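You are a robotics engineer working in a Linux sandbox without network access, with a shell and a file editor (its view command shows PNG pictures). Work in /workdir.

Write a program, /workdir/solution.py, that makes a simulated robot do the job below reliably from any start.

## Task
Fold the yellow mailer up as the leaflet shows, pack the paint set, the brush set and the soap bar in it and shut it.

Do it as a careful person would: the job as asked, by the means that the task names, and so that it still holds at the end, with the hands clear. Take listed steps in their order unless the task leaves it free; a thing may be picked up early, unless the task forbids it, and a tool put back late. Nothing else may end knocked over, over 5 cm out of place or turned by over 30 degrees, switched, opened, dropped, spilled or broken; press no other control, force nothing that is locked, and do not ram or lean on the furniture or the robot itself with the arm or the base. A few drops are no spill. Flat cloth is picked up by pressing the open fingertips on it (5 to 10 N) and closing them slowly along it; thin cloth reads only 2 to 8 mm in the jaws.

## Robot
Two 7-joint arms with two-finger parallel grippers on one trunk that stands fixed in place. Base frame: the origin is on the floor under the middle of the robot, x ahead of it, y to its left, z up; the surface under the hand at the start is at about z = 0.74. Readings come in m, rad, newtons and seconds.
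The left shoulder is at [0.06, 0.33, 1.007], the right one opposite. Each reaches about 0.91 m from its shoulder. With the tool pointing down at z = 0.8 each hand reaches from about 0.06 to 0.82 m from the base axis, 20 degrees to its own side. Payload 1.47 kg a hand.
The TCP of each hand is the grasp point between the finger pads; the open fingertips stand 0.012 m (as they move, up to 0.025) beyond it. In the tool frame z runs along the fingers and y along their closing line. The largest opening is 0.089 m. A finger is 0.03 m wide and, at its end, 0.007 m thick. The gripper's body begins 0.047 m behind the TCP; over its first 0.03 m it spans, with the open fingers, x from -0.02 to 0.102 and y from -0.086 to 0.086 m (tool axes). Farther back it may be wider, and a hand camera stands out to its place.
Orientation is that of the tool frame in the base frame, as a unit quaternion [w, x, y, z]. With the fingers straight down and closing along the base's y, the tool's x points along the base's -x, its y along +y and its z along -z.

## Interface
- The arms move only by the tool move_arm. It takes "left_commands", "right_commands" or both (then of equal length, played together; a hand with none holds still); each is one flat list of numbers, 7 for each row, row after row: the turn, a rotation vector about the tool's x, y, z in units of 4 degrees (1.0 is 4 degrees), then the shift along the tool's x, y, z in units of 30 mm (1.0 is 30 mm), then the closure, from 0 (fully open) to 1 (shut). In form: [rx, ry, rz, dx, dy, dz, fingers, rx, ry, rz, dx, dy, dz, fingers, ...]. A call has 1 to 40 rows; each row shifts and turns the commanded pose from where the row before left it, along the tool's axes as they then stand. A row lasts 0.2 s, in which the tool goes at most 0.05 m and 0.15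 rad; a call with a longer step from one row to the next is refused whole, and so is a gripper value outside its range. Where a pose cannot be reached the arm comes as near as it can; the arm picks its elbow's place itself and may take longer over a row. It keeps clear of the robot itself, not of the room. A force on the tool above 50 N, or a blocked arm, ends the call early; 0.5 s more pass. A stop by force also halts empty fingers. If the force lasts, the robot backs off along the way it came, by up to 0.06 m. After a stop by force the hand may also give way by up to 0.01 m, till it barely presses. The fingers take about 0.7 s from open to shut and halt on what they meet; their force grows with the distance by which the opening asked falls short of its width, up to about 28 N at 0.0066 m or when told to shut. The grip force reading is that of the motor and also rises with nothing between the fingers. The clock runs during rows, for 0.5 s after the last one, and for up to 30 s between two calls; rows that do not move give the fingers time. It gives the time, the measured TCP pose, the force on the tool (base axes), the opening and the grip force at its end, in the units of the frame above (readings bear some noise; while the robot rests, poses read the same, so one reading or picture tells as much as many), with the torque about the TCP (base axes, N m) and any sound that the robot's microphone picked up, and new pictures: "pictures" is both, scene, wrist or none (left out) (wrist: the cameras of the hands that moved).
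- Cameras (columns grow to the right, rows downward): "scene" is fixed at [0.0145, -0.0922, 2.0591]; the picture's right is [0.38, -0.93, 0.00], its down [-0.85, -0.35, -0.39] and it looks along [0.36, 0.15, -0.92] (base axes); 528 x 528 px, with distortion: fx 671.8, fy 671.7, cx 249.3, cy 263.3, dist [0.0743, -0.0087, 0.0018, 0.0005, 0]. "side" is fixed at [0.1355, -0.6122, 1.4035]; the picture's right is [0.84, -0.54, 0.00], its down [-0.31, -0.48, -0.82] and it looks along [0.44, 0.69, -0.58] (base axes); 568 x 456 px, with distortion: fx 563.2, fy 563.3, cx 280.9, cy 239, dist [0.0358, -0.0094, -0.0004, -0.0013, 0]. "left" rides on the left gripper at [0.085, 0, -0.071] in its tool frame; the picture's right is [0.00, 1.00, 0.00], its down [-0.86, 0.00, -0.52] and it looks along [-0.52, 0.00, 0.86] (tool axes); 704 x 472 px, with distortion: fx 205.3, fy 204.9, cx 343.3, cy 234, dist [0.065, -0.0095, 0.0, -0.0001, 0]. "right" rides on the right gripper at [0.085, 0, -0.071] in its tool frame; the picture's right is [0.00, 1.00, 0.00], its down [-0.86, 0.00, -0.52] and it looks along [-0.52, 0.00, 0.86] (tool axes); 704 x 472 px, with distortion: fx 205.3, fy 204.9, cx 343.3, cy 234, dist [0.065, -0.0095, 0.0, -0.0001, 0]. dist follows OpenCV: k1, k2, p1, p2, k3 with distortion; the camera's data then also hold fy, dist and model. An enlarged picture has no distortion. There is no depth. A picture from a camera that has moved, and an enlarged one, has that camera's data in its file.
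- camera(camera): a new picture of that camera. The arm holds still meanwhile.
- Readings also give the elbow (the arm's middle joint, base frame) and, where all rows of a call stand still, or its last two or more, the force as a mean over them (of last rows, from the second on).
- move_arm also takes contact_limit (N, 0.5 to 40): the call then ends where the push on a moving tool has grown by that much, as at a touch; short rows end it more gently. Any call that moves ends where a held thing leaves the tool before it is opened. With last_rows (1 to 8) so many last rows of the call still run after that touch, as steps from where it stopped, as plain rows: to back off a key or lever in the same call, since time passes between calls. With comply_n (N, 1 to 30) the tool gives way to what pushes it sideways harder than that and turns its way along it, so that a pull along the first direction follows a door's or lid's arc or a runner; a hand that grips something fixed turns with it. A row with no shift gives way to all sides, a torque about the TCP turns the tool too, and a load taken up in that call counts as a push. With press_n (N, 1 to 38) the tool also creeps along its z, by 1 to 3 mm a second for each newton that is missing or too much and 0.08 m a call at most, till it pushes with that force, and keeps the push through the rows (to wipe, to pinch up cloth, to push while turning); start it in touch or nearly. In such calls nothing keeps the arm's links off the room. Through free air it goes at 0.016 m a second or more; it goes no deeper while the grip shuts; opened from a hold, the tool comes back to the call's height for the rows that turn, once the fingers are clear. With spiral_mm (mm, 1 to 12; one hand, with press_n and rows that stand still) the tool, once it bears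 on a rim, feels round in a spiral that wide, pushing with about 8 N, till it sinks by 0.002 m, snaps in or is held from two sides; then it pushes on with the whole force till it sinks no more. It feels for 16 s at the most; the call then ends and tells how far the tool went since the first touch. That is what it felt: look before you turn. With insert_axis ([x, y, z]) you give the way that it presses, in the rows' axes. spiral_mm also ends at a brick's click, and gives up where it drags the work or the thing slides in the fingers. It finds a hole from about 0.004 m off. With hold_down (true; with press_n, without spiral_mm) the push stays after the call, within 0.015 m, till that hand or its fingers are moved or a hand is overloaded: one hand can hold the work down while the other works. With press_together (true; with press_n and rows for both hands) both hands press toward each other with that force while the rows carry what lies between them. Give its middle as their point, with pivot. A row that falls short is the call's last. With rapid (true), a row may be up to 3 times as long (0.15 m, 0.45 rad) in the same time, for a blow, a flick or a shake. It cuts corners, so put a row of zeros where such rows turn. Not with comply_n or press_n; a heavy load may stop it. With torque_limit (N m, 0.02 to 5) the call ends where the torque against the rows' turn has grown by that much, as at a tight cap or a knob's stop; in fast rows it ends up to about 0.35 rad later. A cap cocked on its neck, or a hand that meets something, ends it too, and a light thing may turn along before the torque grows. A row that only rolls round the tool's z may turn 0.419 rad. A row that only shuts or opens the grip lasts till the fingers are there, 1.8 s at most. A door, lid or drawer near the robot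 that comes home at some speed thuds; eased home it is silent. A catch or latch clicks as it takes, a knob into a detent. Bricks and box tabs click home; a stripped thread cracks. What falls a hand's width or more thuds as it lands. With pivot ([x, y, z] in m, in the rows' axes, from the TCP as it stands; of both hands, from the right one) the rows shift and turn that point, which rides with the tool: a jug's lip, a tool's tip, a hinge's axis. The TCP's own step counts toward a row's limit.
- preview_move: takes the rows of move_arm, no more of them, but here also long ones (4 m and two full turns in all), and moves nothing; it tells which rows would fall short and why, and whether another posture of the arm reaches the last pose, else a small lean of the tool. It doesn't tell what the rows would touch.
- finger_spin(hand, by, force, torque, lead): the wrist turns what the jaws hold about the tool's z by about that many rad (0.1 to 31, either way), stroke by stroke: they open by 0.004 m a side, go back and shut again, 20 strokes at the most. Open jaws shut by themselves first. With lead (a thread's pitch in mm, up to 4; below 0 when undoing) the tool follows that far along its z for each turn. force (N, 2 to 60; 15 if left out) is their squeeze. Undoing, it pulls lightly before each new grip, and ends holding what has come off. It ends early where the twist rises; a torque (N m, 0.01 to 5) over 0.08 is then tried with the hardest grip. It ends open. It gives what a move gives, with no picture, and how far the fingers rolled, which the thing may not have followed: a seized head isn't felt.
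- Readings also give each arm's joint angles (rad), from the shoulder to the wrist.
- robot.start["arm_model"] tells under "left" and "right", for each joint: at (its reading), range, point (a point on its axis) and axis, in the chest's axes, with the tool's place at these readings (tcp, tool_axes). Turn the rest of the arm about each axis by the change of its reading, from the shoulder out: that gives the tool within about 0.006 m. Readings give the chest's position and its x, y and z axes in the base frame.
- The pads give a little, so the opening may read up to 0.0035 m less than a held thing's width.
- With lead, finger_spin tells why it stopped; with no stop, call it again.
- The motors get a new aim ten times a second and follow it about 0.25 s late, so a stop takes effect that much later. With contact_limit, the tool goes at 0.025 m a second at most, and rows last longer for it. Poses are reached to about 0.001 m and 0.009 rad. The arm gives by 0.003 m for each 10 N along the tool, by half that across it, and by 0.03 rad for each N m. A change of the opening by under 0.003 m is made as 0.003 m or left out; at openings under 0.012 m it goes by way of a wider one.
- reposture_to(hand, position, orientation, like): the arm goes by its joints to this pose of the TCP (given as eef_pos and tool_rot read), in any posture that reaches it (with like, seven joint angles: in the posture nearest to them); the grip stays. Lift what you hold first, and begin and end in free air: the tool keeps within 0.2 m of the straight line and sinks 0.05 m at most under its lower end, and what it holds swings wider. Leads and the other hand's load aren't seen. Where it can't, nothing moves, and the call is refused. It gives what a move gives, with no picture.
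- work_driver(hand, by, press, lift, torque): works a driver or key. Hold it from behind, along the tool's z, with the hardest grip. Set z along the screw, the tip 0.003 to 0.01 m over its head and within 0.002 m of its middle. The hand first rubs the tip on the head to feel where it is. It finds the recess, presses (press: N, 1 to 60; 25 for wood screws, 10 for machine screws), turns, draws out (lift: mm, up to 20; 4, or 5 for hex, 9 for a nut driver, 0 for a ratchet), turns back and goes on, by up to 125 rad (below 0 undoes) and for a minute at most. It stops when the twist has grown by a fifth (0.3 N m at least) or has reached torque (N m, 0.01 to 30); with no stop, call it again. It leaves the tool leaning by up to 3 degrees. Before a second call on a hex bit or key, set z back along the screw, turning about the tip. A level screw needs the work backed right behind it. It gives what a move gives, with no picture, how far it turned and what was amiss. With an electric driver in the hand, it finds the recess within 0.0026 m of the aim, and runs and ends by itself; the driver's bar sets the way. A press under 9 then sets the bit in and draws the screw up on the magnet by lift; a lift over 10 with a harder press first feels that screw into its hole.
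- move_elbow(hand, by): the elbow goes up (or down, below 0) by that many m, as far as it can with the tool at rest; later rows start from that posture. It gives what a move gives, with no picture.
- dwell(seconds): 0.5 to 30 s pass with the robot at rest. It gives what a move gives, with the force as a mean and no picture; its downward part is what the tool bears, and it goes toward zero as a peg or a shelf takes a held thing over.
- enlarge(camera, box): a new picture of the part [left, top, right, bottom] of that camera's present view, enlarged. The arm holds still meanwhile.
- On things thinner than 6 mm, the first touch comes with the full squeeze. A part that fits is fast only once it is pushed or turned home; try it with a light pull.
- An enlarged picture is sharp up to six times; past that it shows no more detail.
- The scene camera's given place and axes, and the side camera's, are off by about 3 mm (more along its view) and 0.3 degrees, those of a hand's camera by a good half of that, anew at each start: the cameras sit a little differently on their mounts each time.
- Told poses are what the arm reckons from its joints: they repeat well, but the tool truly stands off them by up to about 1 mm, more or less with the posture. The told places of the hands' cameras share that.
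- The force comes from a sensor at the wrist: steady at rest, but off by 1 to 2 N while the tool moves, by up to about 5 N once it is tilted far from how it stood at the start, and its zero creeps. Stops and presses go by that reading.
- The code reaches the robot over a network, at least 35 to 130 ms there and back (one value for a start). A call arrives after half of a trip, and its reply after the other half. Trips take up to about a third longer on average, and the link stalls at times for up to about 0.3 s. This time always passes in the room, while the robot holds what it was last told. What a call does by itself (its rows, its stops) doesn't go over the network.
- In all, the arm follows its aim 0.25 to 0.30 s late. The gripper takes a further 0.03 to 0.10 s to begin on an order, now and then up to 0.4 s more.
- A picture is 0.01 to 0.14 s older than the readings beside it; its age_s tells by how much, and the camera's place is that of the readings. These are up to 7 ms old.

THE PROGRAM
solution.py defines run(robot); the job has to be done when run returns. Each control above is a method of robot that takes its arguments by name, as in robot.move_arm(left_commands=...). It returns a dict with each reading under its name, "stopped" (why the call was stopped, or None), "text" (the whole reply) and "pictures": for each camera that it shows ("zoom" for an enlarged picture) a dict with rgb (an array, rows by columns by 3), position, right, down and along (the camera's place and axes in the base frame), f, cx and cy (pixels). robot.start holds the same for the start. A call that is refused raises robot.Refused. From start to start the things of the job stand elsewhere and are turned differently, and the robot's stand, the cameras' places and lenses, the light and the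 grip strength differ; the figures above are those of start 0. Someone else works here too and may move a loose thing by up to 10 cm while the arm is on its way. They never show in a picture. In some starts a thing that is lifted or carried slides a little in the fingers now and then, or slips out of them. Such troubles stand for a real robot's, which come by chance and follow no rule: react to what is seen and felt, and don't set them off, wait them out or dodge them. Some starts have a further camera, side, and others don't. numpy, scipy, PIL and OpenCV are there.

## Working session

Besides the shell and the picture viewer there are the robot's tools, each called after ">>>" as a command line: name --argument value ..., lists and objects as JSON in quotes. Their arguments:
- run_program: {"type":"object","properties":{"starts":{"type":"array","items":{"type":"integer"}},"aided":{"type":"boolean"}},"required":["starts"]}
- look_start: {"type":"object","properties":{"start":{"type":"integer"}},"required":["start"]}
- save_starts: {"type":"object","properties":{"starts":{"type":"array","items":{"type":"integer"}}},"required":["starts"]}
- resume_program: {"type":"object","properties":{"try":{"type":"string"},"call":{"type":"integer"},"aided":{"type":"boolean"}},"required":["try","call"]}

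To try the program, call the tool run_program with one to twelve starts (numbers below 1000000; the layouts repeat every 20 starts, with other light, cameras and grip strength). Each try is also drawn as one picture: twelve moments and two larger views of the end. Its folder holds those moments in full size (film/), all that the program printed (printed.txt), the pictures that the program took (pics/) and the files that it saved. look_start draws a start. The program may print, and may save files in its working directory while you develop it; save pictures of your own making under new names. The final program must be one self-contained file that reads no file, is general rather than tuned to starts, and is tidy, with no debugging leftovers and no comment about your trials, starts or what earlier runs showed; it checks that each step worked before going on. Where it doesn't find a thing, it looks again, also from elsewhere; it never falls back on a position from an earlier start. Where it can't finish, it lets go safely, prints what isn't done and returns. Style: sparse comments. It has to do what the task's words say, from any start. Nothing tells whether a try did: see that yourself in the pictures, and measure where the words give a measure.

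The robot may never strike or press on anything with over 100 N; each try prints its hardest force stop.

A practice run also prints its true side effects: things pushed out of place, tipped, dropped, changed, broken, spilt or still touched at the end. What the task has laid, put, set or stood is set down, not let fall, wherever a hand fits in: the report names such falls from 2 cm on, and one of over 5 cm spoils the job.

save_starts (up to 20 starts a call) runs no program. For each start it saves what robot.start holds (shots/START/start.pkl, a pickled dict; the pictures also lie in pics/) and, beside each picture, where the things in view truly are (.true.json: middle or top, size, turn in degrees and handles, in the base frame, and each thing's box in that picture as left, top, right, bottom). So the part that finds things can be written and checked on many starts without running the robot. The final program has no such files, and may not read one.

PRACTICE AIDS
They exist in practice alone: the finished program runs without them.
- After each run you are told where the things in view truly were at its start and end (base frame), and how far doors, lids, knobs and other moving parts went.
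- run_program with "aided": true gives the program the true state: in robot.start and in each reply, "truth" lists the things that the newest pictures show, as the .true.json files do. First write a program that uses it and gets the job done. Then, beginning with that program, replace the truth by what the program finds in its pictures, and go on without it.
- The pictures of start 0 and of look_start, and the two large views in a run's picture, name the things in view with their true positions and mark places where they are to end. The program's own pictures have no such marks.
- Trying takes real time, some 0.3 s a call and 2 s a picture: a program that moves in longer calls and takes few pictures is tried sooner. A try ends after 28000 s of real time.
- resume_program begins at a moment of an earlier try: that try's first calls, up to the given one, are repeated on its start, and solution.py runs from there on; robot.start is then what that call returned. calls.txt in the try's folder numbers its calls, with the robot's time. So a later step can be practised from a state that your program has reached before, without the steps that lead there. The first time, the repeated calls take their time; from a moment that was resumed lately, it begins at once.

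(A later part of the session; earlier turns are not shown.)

```bash
cd /workdir && sed -n 470,780p solution.py
```

```text
def blank():
    """Each panel's parent and outline on the flat blank; the first edge is its crease."""
    mirrored = lambda points, i, k: [(i * u, k * v) for u, v in points]
    whole = lambda half: mirrored(half[:1], 1, -1) + half + mirrored(half[:0:-1], 1, -1)
    panels = {
        "floor": (None, whole([(-61.5, 93), (61.5, 93)])),
        "front": ("floor", whole([(-61.5, 90.3), (-124.5, 90.3), (-124.5, 11), (-116.5, 8), (-113.5, 1)])),
        "back": ("floor", whole([(61.5, 90.3), (124.5, 90.3)])),
        "lid": ("back", whole([(124.5, 82.7), (244, 82.7)])),
        "tuck": ("lid", whole([(244, 77.2), (281, 77.2), (295, 71.3), (301, 57.2)])),
    }
    ear = [(65, 90.3), (122, 90.3), (120, 122), (106.5, 147), (65, 147)]
    wing = [(128, 82.7), (238, 82.7), (218.5, 135.5), (178, 135.5), (163, 126), (141, 107), (130.5, 92)]
    for hand, k in SIDE.items():
        panels[hand + " front ear"] = "front", mirrored(ear, -1, k)
        panels[hand + " back ear"] = "back", mirrored(ear, 1, k)
        panels[hand + " outer"] = "floor", mirrored([(-62.8, 93), (62.8, 93), (62.8, 156), (-62.8, 156)], 1, k)
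        panels[hand + " top"] = hand + " outer", mirrored([(-60, 156), (60, 156), (60, 163), (-60, 163)], 1, k)
        panels[hand + " inner"] = hand + " top", mirrored([(-58.5, 163), (58.5, 163), (55.5, 225), (-55.5, 225)], 1, k)
        panels[hand + " wing"] = "lid", mirrored(wing, 1, k)
    return {name: (parent, np.array([(u, v, 0) for u, v in outline])) for name, (parent, outline) in panels.items()}


class Mailer:
    """The hinged card as a model: where its rims are, and which of them stand against the background."""

    def __init__(self):
        self.panels = blank()
        self.chart = np.full((1000, 1000), -1, np.int16)
        rims = []
        for i, (_, outline) in enumerate(self.panels.values()):
            cv2.fillPoly(self.chart, [np.rint(outline[:, 1::-1] * 2 + (500, 300)).astype(np.int32)], i)
            for a, b in zip(outline, np.roll(outline, -1, 0)):
                count = int(np.linalg.norm(b - a) / 5) + 1
                rims += [(i, *(a + (b - a) * (j + 0.5) / count + Z * z), *unit(b - a)) for j in range(count) for z in (0, CARD)]
        rims = np.array(rims)
        self.owner, self.points, self.tangents = rims[:, 0].astype(int), rims[:, 1:4], rims[:, 4:]

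    def frames(self, box, folds):
        frames = {None: box}
        for name, (parent, outline) in self.panels.items():
            along, off = unit(outline[1] - outline[0]), outline.mean(0) - outline[0]
            axis = np.cross(off - along * (off @ along), Z)
            frames[name] = frames[parent] @ about(outline[0] + Z * CARD / 2, axis, folds.get(name, 0))
        return list(frames.values())[1:]

    def rims(self, frames):
        R, p = np.array([f.R for f in frames])[self.owner], np.array([f.p for f in frames])[self.owner]
        return np.einsum("nij,nj->ni", R, self.points) + p, np.einsum("nij,nj->ni", R, self.tangents)

    def faces(self, folds):
        """Points spread over the card, in the mailer's frame."""
        cells = self.chart[::56, 24::56]
        return np.vstack([frame @ np.pad(np.argwhere(cells == i) * 28.0 - (150, 238), ((0, 0), (0, 1)))
                          for i, frame in enumerate(self.frames(flat(0, 0, 0), folds))])

    def covers(self, frames, eye, points):
        hit = np.zeros(len(points), bool)
        for i, frame in enumerate(frames):
            start, ray = frame.inverse() @ eye, (points - eye) @ frame.R
            for z in (0, CARD):
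                far = (z - start[2]) / (ray[:, 2] + 1e-9)
                cell = np.clip((start[:2] + ray[:, :2] * far[:, None]) * 2 + (300.5, 500.5), 0, 999).astype(int)
                hit |= (self.chart[cell[:, 0], cell[:, 1]] == i) & (far > 0)
        return hit

    def skyline(self, frames, eye):
        """The rim points on the silhouette, each with its outward direction."""
        points, tangents = self.rims(frames)
        out = np.cross(tangents, points - eye)
        out /= np.linalg.norm(out, axis=1, keepdims=True) + 1e-9
        ahead, behind = (self.covers(frames, eye, points + out * k) for k in (0.9, -0.9))
        chosen = np.flatnonzero(ahead != behind)
        return chosen, np.where(ahead[chosen, None], -out[chosen], out[chosen])


def filled(mask):
    mask = cv2.morphologyEx(mask, cv2.MORPH_CLOSE, np.ones((3, 3)))
    return cv2.drawContours(mask, cv2.findContours(mask, cv2.RETR_EXTERNAL, cv2.CHAIN_APPROX_NONE)[0], -1, 1, -1)


class View:
    """A picture, sorted by colour, with its camera's place."""

    def __init__(self, name, picture):
        self.name, self.picture = name, picture
        self.drift = np.zeros(6)
        self.rgb = cv2.GaussianBlur(picture["rgb"].astype(np.float32), (0, 0), 0.7) + 8

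    def sort(self, cloth):
        """Colours are judged against that of the table."""
        r, g, b = np.log(self.rgb / cloth).astype(np.float32).transpose(2, 0, 1)
        light = (r + g + b) / 3
        glare = self.rgb.min(2) > 250
        self.table = (np.abs(b - r) < 0.17) & (np.abs(g - (r + b) / 2) < 0.07) & (light > -0.85) & ~glare
        self.card = (g - b > 0.5) & (r > g)
        self.marks = {"soap bar": (r - g > 0.4) & (g - b < 0.2), "paint set": b - r > 0.45, "brush set": (g - r > 0.1) & (g - b > 0.3)}
        self.label = (light > 0.05) & (r - b > 0.15) & ~self.card | glare
        # In the mailer's shade only the hues are left to go by.
        self.pale = (r - b > 0.2) & (g - b > 0.04) & (g - b < 0.5) & (r - g < 0.36) & (light > -0.9) | glare
        self.stripes = {**self.marks, "paint set": b - r > 0.27}
        marked = np.any(list(self.marks.values()), 0) | glare
        printed = (self.label | marked).astype(np.uint8)
        other = (~self.table & ~self.card).astype(np.uint8)
        sharp, blurred = filled(printed), filled(cv2.dilate(printed, np.ones((3, 3))) & other)
        strict = filled(printed & (marked | (r - b > 0.24)))
        self.things = (sharp, sharp), (sharp, sharp | other), (blurred, blurred | other), (strict, strict)
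        solid = cv2.morphologyEx(((g - b > 0.85) & (r > g)).astype(np.uint8), cv2.MORPH_OPEN, np.ones((3, 3)))
        _, parts, stats, _ = cv2.connectedComponentsWithStats(solid)
        solid = (solid > 0) & (stats[parts, 4] > 150)
        contours = cv2.findContours(self.card.astype(np.uint8), cv2.RETR_LIST, cv2.CHAIN_APPROX_NONE)[0]
        at = np.vstack([np.zeros((0, 1, 2), int), *contours])[::2, 0]
        soft = cv2.GaussianBlur(self.card.astype(np.float32), (0, 0), 1.5)
        out = -np.column_stack([cv2.Sobel(soft, -1, *d)[at[:, 1], at[:, 0]] for d in ((1, 0), (0, 1))])
        out /= np.linalg.norm(out, axis=1, keepdims=True) + 1e-9
        good = self.read(solid, at - 2.5 * out) & self.read(self.table, at + 3.5 * out) & self.read(self.table, at + 6 * out)
        self.edges, self.outward = (at + 0.15 * out)[good], out[good]

    @staticmethod
    def read(image, pixels):
        x, y = np.moveaxis(np.rint(pixels).astype(int), -1, 0)
        inside = (x >= 0) & (y >= 0) & (x < image.shape[1]) & (y < image.shape[0])
        return image[y * inside, x * inside] * inside.reshape(inside.shape + (1,) * (image.ndim - 2))

    def pose(self):
        axes = np.column_stack([self.picture[k] for k in ("right", "down", "along")])
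        told = Pose((self.picture["position"] - TABLE) * 1e3, axes)
        return told @ Pose(self.drift[:3], Rotation.from_rotvec(np.radians(self.drift[3:])).as_matrix())

    def project(self, points):
        x, y, z = np.moveaxis(self.pose().inverse() @ points, -1, 0)
        seen = z > np.hypot(x, y) / 2.1
        x, y = (c / np.where(seen, z, np.inf) for c in (x, y))
        k1, k2, p1, p2, _ = self.picture["dist"]
        rr = x * x + y * y
        bulge = 1 + k1 * rr + k2 * rr * rr
        column = self.picture["f"] * (x * bulge + 2 * p1 * x * y + p2 * (rr + 2 * x * x)) + self.picture["cx"]
        row = self.picture["fy"] * (y * bulge + 2 * p2 * x * y + p1 * (rr + 2 * y * y)) + self.picture["cy"]
        return np.where(seen[..., None], np.stack([column, row], -1), -1e4)

    def above(self, image, points):
        return self.read(image, self.project(points))


def grid(middle, reach, pitch):
    """Points of the table top; rows run along x and columns along y."""
    x, y = (np.arange(m - r, m + r, pitch) for m, r in zip(middle, reach))
    return np.stack([*np.meshgrid(x, y, indexing="ij"), np.zeros((len(x), len(y)))], -1)


class Sight:
    def __init__(self):
        self.mailer = Mailer()
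        self.cloth = {}
        self.drift = np.zeros(18)
        self.trust = np.diag(1 / vec(3, 3, 6, 0.3, 0.3, 0.3, *[1.6, 1.6, 3, 0.17, 0.17, 0.17] * 2) ** 2)

    def view(self, name, picture):
        view = View(name, picture)
        if name not in self.cloth:
            r, g, b = (colours := view.above(view.rgb, grid((600, 0), (200, 450), 6)).reshape(-1, 3)).T
            bluish = (b > 0.97 * r) & (g > 1.02 * r) & (g > 50)
            self.cloth[name] = np.median(colours[bluish], 0) if bluish.sum() > 300 else vec(112, 128, 138)
        view.sort(self.cloth[name])
        self.correct([view], self.drift)
        return view

    @staticmethod
    def correct(views, drift):
        for view in views:
            view.drift = drift.reshape(3, 6)[CAMERAS.index(view.name)]

    def fit(self, views, box, folds, loose, scales):
        """Fits place, loose folds and the cameras' mounts to the card's outline.

        Returns the share of the seen outline that the model explains, the result and the normal matrix."""
        names = list(loose)
        first = vec(*self.drift, *box.p[:2], box.heading, *(folds.get(n, 0) for n in names))
        prior = np.diag(1 / vec(*[np.inf] * 18, 150, 150, 40, *loose.values()) ** 2)
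        prior[:18, :18] = self.trust
        state = first.copy()
        shape = lambda s: (flat(*s[18:21]), {**folds, **dict(zip(names, s[21:]))})
        nudges = np.eye(len(state)) * 0.05
        for scale in scales:
            frames = self.mailer.frames(*shape(state))
            points = self.mailer.rims(frames)[0]
            shifts = [self.mailer.rims(self.mailer.frames(*shape(state + d)))[0] - points for d in nudges[18:]]
            normal, pull, misses = prior.copy(), prior @ (first - state), [np.zeros(0)]
            for view in views:
                self.correct([view], state[:18])
                camera = view.pose()
                chosen, out = self.mailer.skyline(frames, camera.p)
                at = view.project(points[chosen])
                across = view.project(points[chosen] + out) - at
                along = view.project(points[chosen] + np.cross(out, points[chosen] - camera.p) / 400) - at
                facing = along[:, ::-1] * (1, -1) / (np.linalg.norm(along, axis=1, keepdims=True) + 1e-9)
                zoom = (facing * across).sum(1)
                facing, zoom = facing * np.sign(zoom)[:, None], np.abs(zoom)
                seen = np.flatnonzero((zoom > 0.05) & (zoom < 20))
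                if not len(seen) or not len(view.edges):
                    continue
                weight = (6 + 2 * scale) * np.median(zoom[seen])
                j = seen[cKDTree(np.c_[at, facing * weight][seen]).query(np.c_[view.edges, view.outward * weight])[1]]
                miss = ((view.edges - at[j]) * facing[j]).sum(1) / zoom[j]
                apart = np.maximum(np.abs(miss), np.linalg.norm(view.edges - at[j], axis=1) / zoom[j] - 5)
                slopes = np.zeros((len(j), len(state)))
                slopes[:, 18:] = np.column_stack([(s[chosen[j]] * out[j]).sum(1) for s in shifts]) / 0.05
                k = 6 * CAMERAS.index(view.name)
                slopes[:, k:k + 3] = -out[j] @ camera.R
                slopes[:, k + 3:k + 6] = -np.radians(np.cross(points[chosen[j]] - camera.p, out[j]) @ camera.R)
                noise = np.hypot(0.6, 0.4 / zoom[j])
                share = 1 / (1 + (apart / (scale * noise)) ** 2) ** 2 / (scale * noise) ** 2 / np.maximum(zoom[j], 0.5) / 25
                normal += (slopes.T * share) @ slopes
                pull += (slopes.T * share) @ miss
                misses.append(apart / noise)
            state = state + np.linalg.solve(normal, pull)
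        misses = np.concatenate(misses)
        return (misses < 3).sum() / (len(misses) + 10), shape(state), state[:18], normal

    def follow(self, views, box, options, loose):
        """The mailer's place and folds, given where it last stood and the sets of folds it may have; None if nothing fits."""
        loose = {name: loose.get(name, 2) for name in self.mailer.panels if name != "floor"}
        best = (0,)
        for places in (lambda folds: [box] if box else [], lambda folds: self.guesses(views, folds)):
            for folds in options:
                for place in places(folds):
                    share, found, drift, normal = self.fit(views, place, folds, loose, (16, 8, 5, 3, 2, 1.5, 1.5))
                    faces = found[0] @ self.mailer.faces(found[1])
                    score = share - np.mean([view.above(view.table, faces) for view in views])
                    self.correct(views, self.drift)
                    best = max(best, (score, found, drift, normal), key=lambda fit: fit[0])
            if best[0] > 0.72:
                break
        if best[0] < 0.6:
            return None
        _, found, self.drift, normal = best
        self.trust = np.linalg.inv(np.linalg.inv(normal)[:18, :18])
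        self.correct(views, self.drift)
        return found

    def guesses(self, views, folds):
        """The places at which the mailer would best cover the largest yellow patch."""
        points = grid((550, 0), (420, 600), 6)
        votes = sum(v.above(v.card, points).astype(int) - v.above(v.table, points) for v in views)
        count, _, stats, middles = cv2.connectedComponentsWithStats((votes > 0).astype(np.uint8))
        if count < 2:
            return []
        column, row = middles[1 + stats[1:, 4].argmax()].astype(int)
        places = grid(points[row, column, :2], (150, 150), 15).reshape(-1, 3)
        marks = self.mailer.faces(folds)
        best = []
        for heading in range(-180, 180, 12):
            spread = places[:, None] + flat(0, 0, heading) @ marks
            score = sum(v.above(v.card.astype(np.int8) - v.table, spread).sum(1) for v in views)
            best.append((score.max(), *places[score.argmax(), :2], heading))
        return [flat(*place[1:]) for place in sorted(best)[-4:]]

    @staticmethod
    def item(views, name, around=(600, 0), reach=(450, 750), floor=0):
        """An item's place, from the patch that its bottom and its printed top both cover in a picture."""
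        length, width, height = ITEMS[name]
        points, best = grid(around, reach, 1.5), (9, None)
        # The paint set's label bears a little pink, too.
        least = 0.11 if name == "soap bar" else 0.04
        for view in views:
            low, high = (view.project(points + Z * z) for z in (floor, floor + height))
            label, marked = view.read(view.label, high), view.read(view.marks[name], high) | view.read(view.marks[name], low)
            for top, whole in view.things:
                patch = cv2.morphologyEx(view.read(whole, low) & view.read(top, high), cv2.MORPH_OPEN, np.ones((3, 3)))
                _, parts, stats, _ = cv2.connectedComponentsWithStats(patch)
                share = lambda mask: np.bincount(parts[mask], minlength=len(stats)) / np.maximum(stats[:, 4], 1)
                area = stats[:, 4] * 1.5 ** 2 / (length * width)
                for i in np.flatnonzero((area > 0.55) & (area < 1.5) & (share(marked) > least) & (share(label) > 0.3)):
                    middle, sides, angle = cv2.minAreaRect(points[parts == i][:, :2].astype(np.float32))
                    misfit = np.abs(np.sort(sides) + 1.5 - (width, length)).max()
                    place = flat(*middle, angle + 90 * (sides[0] < sides[1]))
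                    ring = place @ [((length / 2 + 25) * cos(a), (width / 2 + 25) * sin(a), floor) for a in range(0, 360, 15)]
                    if misfit < best[0] and view.above(view.table | view.card, ring).mean() > 0.35:
                        best = misfit, place
        return best[1]

    @staticmethod
    def piled(views, name, around, others):
        """The place of an item that lies on or against others, from the stripe and the label on its top."""
        length, width, height = ITEMS[name]
        places = grid(around[:2], (105, 105), 3).reshape(-1, 3) + Z * around[2]
        for other, below in others.items():
            places[(2 * np.abs(below.inverse() @ places) < ITEMS[other])[:, :2].all(1), 2] = below.p[2] + ITEMS[other][2]
        rows = [[(u * length, v * width, height) for u in np.linspace(-0.46, 0.46, 8)] for v in (0.41, 0.2, -0.3)]
        scores = []
        for heading in range(0, 360, 5):
            stripe, *label = (places[:, None] + flat(0, 0, heading) @ row for row in rows)
            scores.append(sum((v.above(v.stripes[name], stripe).mean(1) * v.above(v.pale, np.hstack(label)).mean(1)) ** 2 for v in views))
        if np.max(scores) < 0.25:
            return None
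        turns, spots = np.nonzero(scores > 0.85 * np.max(scores))
        return Pose(np.median(places[spots], 0), turn(Z, bearing((cos(5 * turns).sum(), sin(5 * turns).sum()))))

    @staticmethod
    def front_edge(views):
        points = grid((400, 0), (300, 450), 2)
        bare = np.any([v.above(v.table, points) for v in views], 0)
        covered = np.any([v.above(v.card, points) for v in views], 0)
        share = bare.sum(1) / np.maximum((bare | ~covered).sum(1), 1)
        rise = np.convolve(share, np.repeat([1, -1], 12), "valid")
        return points[rise.argmax() + 12, 0, 0] if rise.max() > 4 else None


class Worker(Arms):
    """Moves and looks, with poses given in the mailer's frame."""
```

```bash
cd /workdir && sed -n 296,424p src/job.py; python3 -m pyflakes solution.py 2>&1 | head; awk 'length>150' solution.py | wc -l
```

```text
    def carry(self, hand, name, goal):
        """Carries an item low over the table, by a point that keeps it from passing over the others."""
        start = self.aimed[hand]
        others = [self.footprint(other, 0) for other in self.items if other != name]
        free = self.patch(self.ground[self.bare]) & ~np.any(others, 0)
        risk = np.maximum(0, ITEMS[name][0] / 2 + 25 - 5 * cv2.distanceTransform(free.astype(np.uint8), cv2.DIST_L2, 3))
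        points = np.vstack([goal.p, self.ground[self.handy(hand) & self.bare & ~self.work_area(False)]]) * (1, 1, 0)
        cost = 30.0 * (np.arange(len(points)) > 0)
        for end in (start.p * (1, 1, 0), points[0]):
            cells = (np.linspace(end, points, 20) - self.ground[0, 0])[..., 1::-1] / 5
            cost += np.linalg.norm(points - end, axis=1) * (1 + View.read(risk, cells).mean(0) / 3)
        self.note(f"via {cost.argmin()} {points[cost.argmin()]} from {start.p} to {goal.p}")
        if cost.argmin():
            self.travel(hand, Pose(points[cost.argmin()] + Z * start.p[2], start.R), 42)
        self.travel(hand, goal, 42)

    def stow(self, name, area):
        """Sets an item down beside the area where the mailer is folded."""
        length, width, _ = ITEMS[name]
        hand, grip = self.take(name)
        taken = np.any([area] + [self.footprint(other, 25) for other in self.items if other != name], 0)
        free = (self.bare | self.footprint(name, 15)) & ~taken
        room = cv2.erode(free.astype(np.uint8), np.ones((length // 5 + 8, width // 5 + 8)), borderValue=0) > 0
        room &= self.handy(hand)
        need(room.any(), f"there is no room for the {name}")
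        spots = self.ground[room]
        spot = flat(*spots[np.linalg.norm(spots - self.bench.p - SIDE[hand] * Y * 410, axis=1).argmin(), :2], 0)
        self.carry(hand, name, (spot @ grip).moved(Z * 30))
        self.set_down(hand, name, spot @ grip)
        self.items[name] = spot
        self.park(hand)

    def in_the_way(self, dragging):
        area = self.work_area(dragging)
        return [name for name in self.items if (area & self.footprint(name, 5)).any()]

    def too_far(self, name):
        return self.item_grip(name)[2].R[2, 2] > -0.999

    def clear(self, dragging=False):
        self.check_items()
        for name in self.items:
            if name in self.in_the_way(dragging) or self.too_far(name):
                self.stow(name, self.work_area(dragging))

    def pack(self, name):
        self.check_items()
        if name not in self.items:
            return
        if self.too_far(name):
            self.stow(name, self.work_area(False))
        try:
            hand, grip = self.take(name)
        except Trouble:
            if not self.inside(self.items[name]):
                raise
            print(f"The {name} is left as it has fallen into the mailer.")
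            self.packed[name] = self.box.inverse() @ self.items.pop(name)
            return self.let_go()
        side, place = SIDE[hand], slot(name, hand)
        u, v, _ = place.p
        start = self.box.inverse() @ self.aimed[hand]
        if self.inside(self.aimed[hand]):
            place = Pose(place.p, turn(Z, start.heading + wrap(place.heading - start.heading, 180)))
        R = (place @ grip).R
        if not self.inside(self.aimed[hand]):
            self.move(hand, Pose([start.p[0], side * max(start.p[1] * side, 290), 42], start.R))
            self.carry(hand, name, self.box @ Pose([-20, 280 * side, 45], aim(-Z, side * Y)))
            self.hover(hand, Pose([-20, 215 * side, 45], R), 45)
            grip = self.grip_seen(hand, name, grip)
            over = (place @ grip).moved(Z * (75 - place.p[2]))
            self.move(hand, [over.moved(vec(-20 - u, 190 * side - v, 0)), over.moved(vec(-6, 12 * side, 0)), (place @ grip).moved(Z * 25)], speed=170)
        self.set_down(hand, name, self.box @ place @ grip)
        del self.items[name]
        self.packed[name] = place
        if name == "soap bar":
            # Pushed aside, it leaves room for the fingers that bring the paint set.
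            self.move(hand, [Pose([u, 22, 36], R, 0), Pose([u, 22, 10], R), Pose([u, -22, 10], R), Pose([u, -14, 10], R)], speed=40)
            self.packed[name] = place.moved(-Y * 30)
        self.move(hand, Pose([-30, 0, 150], R))
        self.park(hand)
        self.look()
        self.check_items()
        need(name not in self.items, f"the {name} lies outside the mailer")

    def grip_seen(self, hand, name, grip):
        """The grip, corrected by how far the item has slid along the jaws."""
        held = self.pose(hand) @ grip.inverse()
        seen = self.sight.item([view for view in self.views if view.name == hand], name, held.p[:2], (120, 120), held.p[2])
        slid = (held.inverse() @ seen.p)[0] if seen else 0
        self.note(f"slid {seen and held.inverse() @ seen.p} true {TR.get(name) and held.inverse() @ (vec(*TR[name]['centre']) * 1e3 - Z * 740)}")
        return grip.moved(-X * slid * (abs(slid) > 6))


class Folder(Packer):
    def at_brink(self, slack=0):
        off = self.box.p - self.brink.p
        return abs(off[0]) < 4 + slack and abs(off[1]) < 15 + slack and abs(self.box.heading) < 3 + slack / 2

    def drag(self):
        """Slides and turns the blank toward the table's edge under the fingertips of both hands."""
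        before, askew = self.box, wrap(self.box.heading, 90)
        twist = np.clip(-before.heading, -55 - askew, 55 - askew)
        goal = between(before, self.brink, -twist / before.heading if twist else 1)
        first = spots = drag_spots(round(before.heading / 90))
        touch = lambda places, z: {hand: [drag_touch(place @ spots[hand]).moved(Z * z) for place in places] for hand in SIDE}
        for hand, poses in touch([before], 40).items():
            self.travel(hand, poses[0])
        self.look()
        if apart(before, self.box) > 15 or self.in_the_way(True):
            return
        self.go(**touch([self.box], 6), speed=80)
        self.go(**touch([self.box], -4.5), speed=25, rest=1)
        for _ in range(5):
            # The fingertips slip a little, so a stroke must be short enough to keep them on the card.
            way = apart(self.box, goal) + 1
            places = [between(self.box, goal, t) for t in steps(0, min(1 + 2 / (way + 4), 120 / way), 40 / way)]
            self.go(**touch(places, -4.5), speed=80, rest=1)
            self.note("dragged", *SIDE)
            self.box = places[-1]
            self.look()
            spots = {hand: self.box.inverse() @ self.aimed[hand].p for hand in SIDE}
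            near = self.at_brink() if apart(goal, self.brink) < 1 else apart(self.box, goal) < 30
            if near or max(np.linalg.norm((spots[hand] - first[hand])[:2]) for hand in SIDE) > 35:
                break
        self.go(**{hand: self.aimed[hand].moved(Z * 60) for hand in SIDE}, speed=120)

    def bring_to_edge(self):
python3.13: No module named pyflakes
0
```

```bash
cd /workdir; cmp solution.py /tmp/final_101.py && echo same
```

```text
same
```

>>> run_program --starts '[124,125,126,127,128,129,130,131,132,133,134,135]'

```text
start 124: the program ran to its end; ended at 913 s after 432 calls; force stops 0; side effects: none; picture: runs/102_start124/film.png
truly, at the start (base frame, m): yellow mailer middle [0.56, 0.035, 0.741], turned -83.0 degrees; paint set middle [0.449, 0.276, 0.749], turned -112.0 degrees; yellow mailer inside top [0.564, 0.036, 0.743], turned -83.0 degrees; brush set middle [0.511, -0.328, 0.748], turned 131.0 degrees; soap bar middle [0.559, 0.423, 0.749], turned 40.0 degrees; yellow mailer right front ear middle [0.482, -0.092, 0.741], turned to -0.0 degrees (shut 90.0, open 0.0); yellow mailer front wall middle [0.467, 0.024, 0.741], turned to 0.0 degrees (shut 90.0, open 0.0); yellow mailer left front ear middle [0.455, 0.141, 0.741], turned to -0.0 degrees (shut 90.0, open 0.0); yellow mailer left inner wall middle [0.537, 0.228, 0.741], turned to 0.0 degrees (shut 90.0, open 0.0); yellow mailer left wall top middle [0.541, 0.194, 0.741], turned to 0.0 degrees (shut 90.0, open 0.0); yellow mailer right outer wall middle [0.574, -0.089, 0.741], turned to 0.0 degrees (shut 90.0, open 0.0); yellow mailer right wall top middle [0.578, -0.124, 0.741], turned to 0.0 degrees (shut 90.0, open 0.0); yellow mailer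 left outer wall middle [0.545, 0.159, 0.741], turned to 0.0 degrees (shut 90.0, open 0.0); yellow mailer right inner wall middle [0.582, -0.158, 0.741], turned to 0.0 degrees (shut 90.0, open 0.0); yellow mailer right back ear middle [0.664, -0.071, 0.741], turned to 0.0 degrees (shut 90.0, open 0.0); yellow mailer left back ear middle [0.637, 0.162, 0.741], turned to 0.0 degrees (shut 90.0, open 0.0)
truly, at the end (base frame, m): yellow mailer middle [0.527, 0.0, 0.741], turned -89.0 degrees; paint set middle [0.524, 0.018, 0.752], turned -179.0 degrees; yellow mailer inside top [0.531, 0.0, 0.743], turned -89.0 degrees; brush set middle [0.515, -0.002, 0.769], turned 91.0 degrees; soap bar middle [0.521, -0.051, 0.752], turned -180.0 degrees; yellow mailer right wall top middle [0.528, -0.091, 0.804], turned to 93.0 degrees (shut 90.0, open 0.0); yellow mailer left wall top middle [0.525, 0.09, 0.804], turned to 92.9 degrees (shut 90.0, open 0.0); yellow mailer right front ear middle [0.493, -0.091, 0.772], turned to 89.5 degrees (shut 90.0, open 0.0); yellow mailer left front ear middle [0.491, 0.089, 0.772], turned to 89.5 degrees (shut 90.0, open 0.0); yellow mailer right outer wall middle [0.528, -0.094, 0.773], turned to 89.6 degrees (shut 90.0, open 0.0); yellow mailer left outer wall middle [0.525, 0.093, 0.773], turned to 89.6 degrees (shut 90.0, open 0.0); yellow mailer right lid wing middle [0.528, -0.083, 0.779], turned to 89.0 degrees (shut 90.0, open 0.0); yellow mailer left lid wing middle [0.526, 0.082, 0.779], turned to 89.0 degrees (shut 90.0, open 0.0); yellow mailer right inner wall middle [0.528, -0.087, 0.773], turned to 86.4 degrees (shut 90.0, open 0.0); yellow mailer left inner wall middle [0.525, 0.086, 0.773], turned to 86.4 degrees (shut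 90.0, open 0.0); yellow mailer left back ear middle [0.559, 0.09, 0.771], turned to 89.6 degrees (shut 90.0, open 0.0)
truly, parts that move: yellow mailer right front ear turns from 90 (shut) to 0 (open) degrees: -0 at the start, -0.1 to 149.6 on the way, 89.5 at the end; yellow mailer front wall turns from 90 (shut) to 0 (open) degrees: 0 at the start, 0 to 134 on the way, 89.2 at the end; yellow mailer left front ear turns from 90 (shut) to 0 (open) degrees: -0 at the start, -0.1 to 150.3 on the way, 89.5 at the end; yellow mailer left inner wall turns from 90 (shut) to 0 (open) degrees: 0 at the start, 0 to 109.5 on the way, 86.4 at the end; yellow mailer left wall top turns from 90 (shut) to 0 (open) degrees: 0 at the start, -0.1 to 98.4 on the way, 92.9 at the end; yellow mailer right outer wall turns from 90 (shut) to 0 (open) degrees: 0 at the start, 0 to 93 on the way, 89.6 at the end; yellow mailer right wall top turns from 90 (shut) to 0 (open) degrees: 0 at the start, 0 to 98.2 on the way, 93 at the end; yellow mailer left outer wall turns from 90 (shut) to 0 (open) degrees: 0 at the start, 0 to 90.4 on the way, 89.6 at the end
pack: stopped in row 37 (left hand): the held thing left the tool; the commanded pose is now the measured one
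pack: stopped in row 11 (left hand): the held thing left the tool; the commanded pose is now the measured one
The mailer is packed and shut.

start 125: the program ran to its end; ended at 1213 s after 548 calls; force stops 0; side effects: none; picture: runs/102_start125/film.png
truly, at the start (base frame, m): yellow mailer middle [0.525, -0.076, 0.741], turned -88.0 degrees; paint set middle [0.626, 0.279, 0.749], turned -51.0 degrees; yellow mailer inside top [0.529, -0.076, 0.743], turned -88.0 degrees; brush set middle [0.714, -0.3, 0.748], turned -80.0 degrees; soap bar middle [0.684, 0.174, 0.749], turned -9.0 degrees; yellow mailer right inner wall middle [0.533, -0.27, 0.741], turned to 0.0 degrees (shut 90.0, open 0.0); yellow mailer right wall top middle [0.532, -0.236, 0.741], turned to 0.0 degrees (shut 90.0, open 0.0); yellow mailer right outer wall middle [0.53, -0.201, 0.741], turned to 0.0 degrees (shut 90.0, open 0.0); yellow mailer right front ear middle [0.438, -0.197, 0.741], turned to -0.0 degrees (shut 90.0, open 0.0); yellow mailer right back ear middle [0.621, -0.189, 0.741], turned to 0.0 degrees (shut 90.0, open 0.0); yellow mailer front wall middle [0.432, -0.08, 0.741], turned to 0.0 degrees (shut 90.0, open 0.0); yellow mailer back wall middle [0.618, -0.072, 0.741], turned to -0.0 degrees (shut 90.0, open 0.0); yellow mailer right lid wing middle [0.715, -0.173, 0.741], turned to 0.0 degrees (shut 90.0, open 0.0); yellow mailer left inner wall middle [0.517, 0.118, 0.741], turned to 0.0 degrees (shut 90.0, open 0.0); yellow mailer left wall top middle [0.518, 0.084, 0.741], turned to 0.0 degrees (shut 90.0, open 0.0); yellow mailer left front ear middle [0.428, 0.037, 0.741], turned to -0.0 degrees (shut 90.0, open 0.0)
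truly, at the end (base frame, m): yellow mailer middle [0.528, 0.003, 0.741], turned -90.0 degrees; paint set middle [0.527, 0.021, 0.752], turned -179.0 degrees; yellow mailer inside top [0.532, 0.003, 0.743], turned -90.0 degrees; brush set middle [0.514, 0.001, 0.769], turned -90.0 degrees; soap bar middle [0.52, -0.048, 0.752], turned 180.0 degrees; yellow mailer left wall top middle [0.527, 0.093, 0.804], turned to 92.8 degrees (shut 90.0, open 0.0); yellow mailer right wall top middle [0.528, -0.088, 0.804], turned to 93.1 degrees (shut 90.0, open 0.0); yellow mailer left front ear middle [0.493, 0.093, 0.772], turned to 89.5 degrees (shut 90.0, open 0.0); yellow mailer right front ear middle [0.494, -0.088, 0.772], turned to 89.5 degrees (shut 90.0, open 0.0); yellow mailer left outer wall middle [0.527, 0.096, 0.773], turned to 89.6 degrees (shut 90.0, open 0.0); yellow mailer right outer wall middle [0.528, -0.091, 0.773], turned to 89.6 degrees (shut 90.0, open 0.0); yellow mailer left lid wing middle [0.528, 0.085, 0.779], turned to 89.0 degrees (shut 90.0, open 0.0); yellow mailer left inner wall middle [0.527, 0.089, 0.773], turned to 86.5 degrees (shut 90.0, open 0.0); yellow mailer right lid wing middle [0.529, -0.08, 0.779], turned to 88.9 degrees (shut 90.0, open 0.0); yellow mailer right inner wall middle [0.528, -0.084, 0.773], turned to 86.5 degrees (shut 90.0, open 0.0); yellow mailer left back ear middle [0.561, 0.093, 0.771], turned to 89.6 degrees (shut 90.0, open 0.0)
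truly, parts that move: yellow mailer right inner wall turns from 90 (shut) to 0 (open) degrees: 0 at the start, 0 to 109.6 on the way, 86.5 at the end; yellow mailer right wall top turns from 90 (shut) to 0 (open) degrees: 0 at the start, -0.1 to 98.2 on the way, 93.1 at the end; yellow mailer right outer wall turns from 90 (shut) to 0 (open) degrees: 0 at the start, 0 to 93.2 on the way, 89.6 at the end; yellow mailer right front ear turns from 90 (shut) to 0 (open) degrees: -0 at the start, -0.3 to 149.1 on the way, 89.5 at the end; yellow mailer right back ear turns from 90 (shut) to 0 (open) degrees: 0 at the start, -1.2 to 150.4 on the way, 89.6 at the end; yellow mailer front wall turns from 90 (shut) to 0 (open) degrees: 0 at the start, 0 to 134.4 on the way, 89.5 at the end; yellow mailer back wall turns from 90 (shut) to 0 (open) degrees: -0 at the start, -0.1 to 136.3 on the way, 90.9 at the end; yellow mailer right lid wing turns from 90 (shut) to 0 (open) degrees: 0 at the start, 0 to 93.8 on the way, 88.9 at the end
shut lid: the lid doesn't stay shut
shut lid: the lid doesn't stay shut
shut lid: the lid doesn't stay shut
shut lid: the lid doesn't stay shut
shut lid: the lid doesn't stay shut
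shut lid: the lid doesn't stay shut
shut lid: the lid doesn't stay shut
Not done: tuck the lid in

start 126: the program ran to its end; ended at 922 s after 449 calls; force stops 0; side effects: none; picture: runs/102_start126/film.png
truly, at the start (base frame, m): yellow mailer middle [0.494, -0.164, 0.741], turned 3.0 degrees; paint set middle [0.519, 0.212, 0.749], turned 34.0 degrees; yellow mailer inside top [0.494, -0.16, 0.743], turned 3.0 degrees; brush set middle [0.481, -0.538, 0.748], turned -145.0 degrees; soap bar middle [0.384, 0.183, 0.749], turned -144.0 degrees; yellow mailer tuck flap middle [0.48, 0.108, 0.741], turned to -0.0 degrees (shut 90.0, open 0.0); yellow mailer lid middle [0.484, 0.02, 0.741], turned to -0.0 degrees (shut 90.0, open 0.0); yellow mailer right lid wing middle [0.59, 0.027, 0.741], turned to 0.0 degrees (shut 90.0, open 0.0); yellow mailer left lid wing middle [0.379, 0.016, 0.741], turned to 0.0 degrees (shut 90.0, open 0.0); yellow mailer back wall middle [0.489, -0.071, 0.741], turned to -0.0 degrees (shut 90.0, open 0.0); yellow mailer right back ear middle [0.606, -0.066, 0.741], turned to 0.0 degrees (shut 90.0, open 0.0); yellow mailer left front ear middle [0.382, -0.262, 0.741], turned to -0.0 degrees (shut 90.0, open 0.0); yellow mailer front wall middle [0.499, -0.257, 0.741], turned to 0.0 degrees (shut 90.0, open 0.0); yellow mailer left back ear middle [0.372, -0.079, 0.741], turned to 0.0 degrees (shut 90.0, open 0.0); yellow mailer left outer wall middle [0.369, -0.171, 0.741], turned to -0.0 degrees (shut 90.0, open 0.0); yellow mailer left wall top middle [0.334, -0.172, 0.741], turned to 0.0 degrees (shut 90.0, open 0.0)
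truly, at the end (base frame, m): yellow mailer middle [0.525, -0.001, 0.741], turned -90.0 degrees; paint set middle [0.523, 0.017, 0.752], turned 180.0 degrees; yellow mailer inside top [0.529, -0.001, 0.743], turned -90.0 degrees; brush set middle [0.511, -0.005, 0.769], turned 90.0 degrees; soap bar middle [0.515, -0.051, 0.752], turned -1.0 degrees; yellow mailer right wall top middle [0.525, -0.091, 0.804], turned to 93.0 degrees (shut 90.0, open 0.0); yellow mailer left wall top middle [0.525, 0.089, 0.804], turned to 93.2 degrees (shut 90.0, open 0.0); yellow mailer right front ear middle [0.49, -0.091, 0.772], turned to 89.5 degrees (shut 90.0, open 0.0); yellow mailer left front ear middle [0.491, 0.089, 0.772], turned to 89.5 degrees (shut 90.0, open 0.0); yellow mailer right outer wall middle [0.525, -0.095, 0.773], turned to 89.6 degrees (shut 90.0, open 0.0); yellow mailer left outer wall middle [0.525, 0.093, 0.773], turned to 89.6 degrees (shut 90.0, open 0.0); yellow mailer right lid wing middle [0.525, -0.083, 0.779], turned to 89.0 degrees (shut 90.0, open 0.0); yellow mailer right inner wall middle [0.525, -0.087, 0.773], turned to 86.4 degrees (shut 90.0, open 0.0); yellow mailer left lid wing middle [0.525, 0.081, 0.779], turned to 89.0 degrees (shut 90.0, open 0.0); yellow mailer left inner wall middle [0.525, 0.085, 0.773], turned to 86.2 degrees (shut 90.0, open 0.0); yellow mailer right back ear middle [0.558, -0.091, 0.771], turned to 89.6 degrees (shut 90.0, open 0.0)
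truly, parts that move: yellow mailer tuck flap turns from 90 (shut) to 0 (open) degrees: -0 at the start, -0.4 to 115.3 on the way, 88.6 at the end; yellow mailer lid turns from 90 (shut) to 0 (open) degrees: -0 at the start, -1.4 to 91 on the way, 91 at the end; yellow mailer right lid wing turns from 90 (shut) to 0 (open) degrees: 0 at the start, 0 to 93.6 on the way, 89 at the end; yellow mailer left lid wing turns from 90 (shut) to 0 (open) degrees: 0 at the start, -0.2 to 94.1 on the way, 89 at the end; yellow mailer back wall turns from 90 (shut) to 0 (open) degrees: -0 at the start, -0 to 136.1 on the way, 91.2 at the end; yellow mailer right back ear turns from 90 (shut) to 0 (open) degrees: 0 at the start, -1.3 to 151 on the way, 89.6 at the end; yellow mailer left front ear turns from 90 (shut) to 0 (open) degrees: -0 at the start, -0 to 149.2 on the way, 89.5 at the end; yellow mailer front wall turns from 90 (shut) to 0 (open) degrees: 0 at the start, 0 to 133.8 on the way, 89.2 at the end
The mailer is packed and shut.

start 127: the program ran to its end; ended at 960 s after 566 calls; force stops 1, the hardest at 50 N; side effects: none; picture: runs/102_start127/film.png
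truly, at the start (base frame, m): yellow mailer middle [0.434, 0.061, 0.741], turned -92.0 degrees; paint set middle [0.402, 0.424, 0.749], turned -21.0 degrees; yellow mailer inside top [0.438, 0.061, 0.743], turned -92.0 degrees; brush set middle [0.354, -0.272, 0.748], turned -60.0 degrees; soap bar middle [0.509, 0.372, 0.749], turned -100.0 degrees; yellow mailer left inner wall middle [0.442, 0.255, 0.741], turned to 0.0 degrees (shut 90.0, open 0.0); yellow mailer left wall top middle [0.44, 0.221, 0.741], turned to 0.0 degrees (shut 90.0, open 0.0); yellow mailer left outer wall middle [0.439, 0.186, 0.741], turned to 0.0 degrees (shut 90.0, open 0.0); yellow mailer right wall top middle [0.427, -0.098, 0.741], turned to 0.0 degrees (shut 90.0, open 0.0); yellow mailer right outer wall middle [0.428, -0.064, 0.741], turned to 0.0 degrees (shut 90.0, open 0.0); yellow mailer right inner wall middle [0.426, -0.133, 0.741], turned to 0.0 degrees (shut 90.0, open 0.0); yellow mailer right back ear middle [0.52, -0.06, 0.741], turned to 0.0 degrees (shut 90.0, open 0.0); yellow mailer left front ear middle [0.347, 0.182, 0.741], turned to -0.0 degrees (shut 90.0, open 0.0); yellow mailer right front ear middle [0.337, -0.052, 0.741], turned to -0.0 degrees (shut 90.0, open 0.0); yellow mailer left back ear middle [0.53, 0.175, 0.741], turned to 0.0 degrees (shut 90.0, open 0.0); yellow mailer back wall middle [0.527, 0.057, 0.741], turned to -0.0 degrees (shut 90.0, open 0.0)
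truly, at the end (base frame, m): yellow mailer middle [0.521, 0.002, 0.741], turned -90.0 degrees; paint set middle [0.747, 0.322, 0.749], turned -13.0 degrees; yellow mailer inside top [0.525, 0.002, 0.743], turned -90.0 degrees; brush set middle [0.521, -0.41, 0.748], turned 0.0 degrees; soap bar middle [0.814, 0.321, 0.749], turned -103.0 degrees; yellow mailer left lid wing middle [0.585, 0.107, 0.865], turned to -0.2 degrees (shut 90.0, open 0.0); yellow mailer right lid wing middle [0.585, -0.103, 0.865], turned to 0.1 degrees (shut 90.0, open 0.0); yellow mailer left wall top middle [0.521, 0.092, 0.804], turned to 93.1 degrees (shut 90.0, open 0.0); yellow mailer right wall top middle [0.521, -0.088, 0.804], turned to 92.8 degrees (shut 90.0, open 0.0); yellow mailer left front ear middle [0.486, 0.092, 0.772], turned to 89.5 degrees (shut 90.0, open 0.0); yellow mailer right front ear middle [0.487, -0.088, 0.772], turned to 89.5 degrees (shut 90.0, open 0.0); yellow mailer left outer wall middle [0.521, 0.095, 0.773], turned to 89.6 degrees (shut 90.0, open 0.0); yellow mailer right outer wall middle [0.521, -0.092, 0.773], turned to 89.6 degrees (shut 90.0, open 0.0); yellow mailer left inner wall middle [0.521, 0.088, 0.773], turned to 86.2 degrees (shut 90.0, open 0.0); yellow mailer right inner wall middle [0.521, -0.084, 0.773], turned to 86.5 degrees (shut 90.0, open 0.0); yellow mailer left back ear middle [0.555, 0.092, 0.772], turned to 89.5 degrees (shut 90.0, open 0.0)
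truly, parts that move: yellow mailer left inner wall turns from 90 (shut) to 0 (open) degrees: 0 at the start, 0 to 108.9 on the way, 86.2 at the end; yellow mailer left wall top turns from 90 (shut) to 0 (open) degrees: 0 at the start, 0 to 98.4 on the way, 93.1 at the end; yellow mailer left outer wall turns from 90 (shut) to 0 (open) degrees: 0 at the start, 0 to 90.4 on the way, 89.6 at the end; yellow mailer right wall top turns from 90 (shut) to 0 (open) degrees: 0 at the start, 0 to 98.3 on the way, 92.8 at the end; yellow mailer right outer wall turns from 90 (shut) to 0 (open) degrees: 0 at the start, 0 to 92.8 on the way, 89.6 at the end; yellow mailer right inner wall turns from 90 (shut) to 0 (open) degrees: 0 at the start, 0 to 108.5 on the way, 86.5 at the end; yellow mailer right back ear turns from 90 (shut) to 0 (open) degrees: 0 at the start, -1.2 to 151.1 on the way, 89.5 at the end; yellow mailer left front ear turns from 90 (shut) to 0 (open) degrees: -0 at the start, -0.3 to 149.3 on the way, 89.5 at the end
pack: the soap bar couldn't be picked up
pack: the soap bar couldn't be picked up
pack: stopped in row 2 (left hand): the force on the tool passed its limit at 50 N (the readings are from after the stop); the commanded pose is now the measured one
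pack: the soap bar couldn't be picked up
pack: the soap bar couldn't be picked up
pack: the soap bar couldn't be picked up
pack: the soap bar is out of reach
Not done: pack the soap bar; pack the paint set; pack the brush set; fold the lid's wings in; tuck the lid in

start 128: the program ran to its end; ended at 1240 s after 578 calls; force stops 0; side effects: none; picture: runs/102_start128/film.png
truly, at the start (base frame, m): yellow mailer middle [0.551, 0.031, 0.741], turned -104.0 degrees; paint set middle [0.732, 0.356, 0.749], turned -86.0 degrees; yellow mailer inside top [0.555, 0.03, 0.743], turned -104.0 degrees; brush set middle [0.573, -0.369, 0.748], turned -91.0 degrees; soap bar middle [0.529, 0.318, 0.749], turned 82.0 degrees; yellow mailer left front ear middle [0.491, 0.168, 0.741], turned to -0.0 degrees (shut 90.0, open 0.0); yellow mailer left inner wall middle [0.598, 0.219, 0.741], turned to 0.0 degrees (shut 90.0, open 0.0); yellow mailer left wall top middle [0.59, 0.186, 0.741], turned to 0.0 degrees (shut 90.0, open 0.0); yellow mailer left outer wall middle [0.581, 0.152, 0.741], turned to 0.0 degrees (shut 90.0, open 0.0); yellow mailer front wall middle [0.461, 0.054, 0.741], turned to 0.0 degrees (shut 90.0, open 0.0); yellow mailer right front ear middle [0.433, -0.06, 0.741], turned to -0.0 degrees (shut 90.0, open 0.0); yellow mailer right inner wall middle [0.503, -0.157, 0.741], turned to 0.0 degrees (shut 90.0, open 0.0); yellow mailer right wall top middle [0.511, -0.124, 0.741], turned to 0.0 degrees (shut 90.0, open 0.0); yellow mailer left back ear middle [0.668, 0.122, 0.741], turned to 0.0 degrees (shut 90.0, open 0.0); yellow mailer right outer wall middle [0.52, -0.09, 0.741], turned to 0.0 degrees (shut 90.0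, open 0.0); yellow mailer back wall middle [0.641, 0.008, 0.741], turned to -0.0 degrees (shut 90.0, open 0.0)
truly, at the end (base frame, m): yellow mailer middle [0.524, -0.001, 0.741], turned -88.0 degrees; paint set middle [0.523, 0.016, 0.752], turned 2.0 degrees; yellow mailer inside top [0.528, -0.001, 0.743], turned -88.0 degrees; brush set middle [0.512, -0.004, 0.769], turned -88.0 degrees; soap bar middle [0.519, -0.053, 0.752], turned -179.0 degrees; yellow mailer left wall top middle [0.521, 0.089, 0.804], turned to 92.9 degrees (shut 90.0, open 0.0); yellow mailer right wall top middle [0.527, -0.092, 0.804], turned to 92.9 degrees (shut 90.0, open 0.0); yellow mailer right front ear middle [0.493, -0.093, 0.772], turned to 89.5 degrees (shut 90.0, open 0.0); yellow mailer left front ear middle [0.487, 0.087, 0.772], turned to 89.5 degrees (shut 90.0, open 0.0); yellow mailer left outer wall middle [0.521, 0.092, 0.773], turned to 89.6 degrees (shut 90.0, open 0.0); yellow mailer right outer wall middle [0.527, -0.095, 0.773], turned to 89.6 degrees (shut 90.0, open 0.0); yellow mailer left lid wing middle [0.522, 0.081, 0.779], turned to 89.0 degrees (shut 90.0, open 0.0); yellow mailer left inner wall middle [0.522, 0.085, 0.773], turned to 86.5 degrees (shut 90.0, open 0.0); yellow mailer right lid wing middle [0.528, -0.084, 0.779], turned to 88.8 degrees (shut 90.0, open 0.0); yellow mailer right inner wall middle [0.527, -0.088, 0.773], turned to 86.6 degrees (shut 90.0, open 0.0); yellow mailer left back ear middle [0.555, 0.09, 0.771], turned to 89.6 degrees (shut 90.0, open 0.0)
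truly, parts that move: yellow mailer left front ear turns from 90 (shut) to 0 (open) degrees: -0 at the start, -0.6 to 149.9 on the way, 89.5 at the end; yellow mailer left inner wall turns from 90 (shut) to 0 (open) degrees: 0 at the start, 0 to 108.9 on the way, 86.5 at the end; yellow mailer left wall top turns from 90 (shut) to 0 (open) degrees: 0 at the start, 0 to 98.4 on the way, 92.9 at the end; yellow mailer left outer wall turns from 90 (shut) to 0 (open) degrees: 0 at the start, 0 to 90.4 on the way, 89.6 at the end; yellow mailer front wall turns from 90 (shut) to 0 (open) degrees: 0 at the start, 0 to 134.6 on the way, 89.4 at the end; yellow mailer right front ear turns from 90 (shut) to 0 (open) degrees: -0 at the start, -0.6 to 149.1 on the way, 89.5 at the end; yellow mailer right inner wall turns from 90 (shut) to 0 (open) degrees: 0 at the start, 0 to 109.2 on the way, 86.6 at the end; yellow mailer right wall top turns from 90 (shut) to 0 (open) degrees: 0 at the start, -0.1 to 98.1 on the way, 92.9 at the end
pack: stopped in row 27 (left hand): the held thing left the tool; the commanded pose is now the measured one
shut lid: the lid doesn't stay shut
shut lid: the lid doesn't stay shut
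shut lid: the lid doesn't stay shut
shut lid: the lid doesn't stay shut
shut lid: the lid doesn't stay shut
shut lid: the lid doesn't stay shut
shut lid: the lid doesn't stay shut
Not done: tuck the lid in

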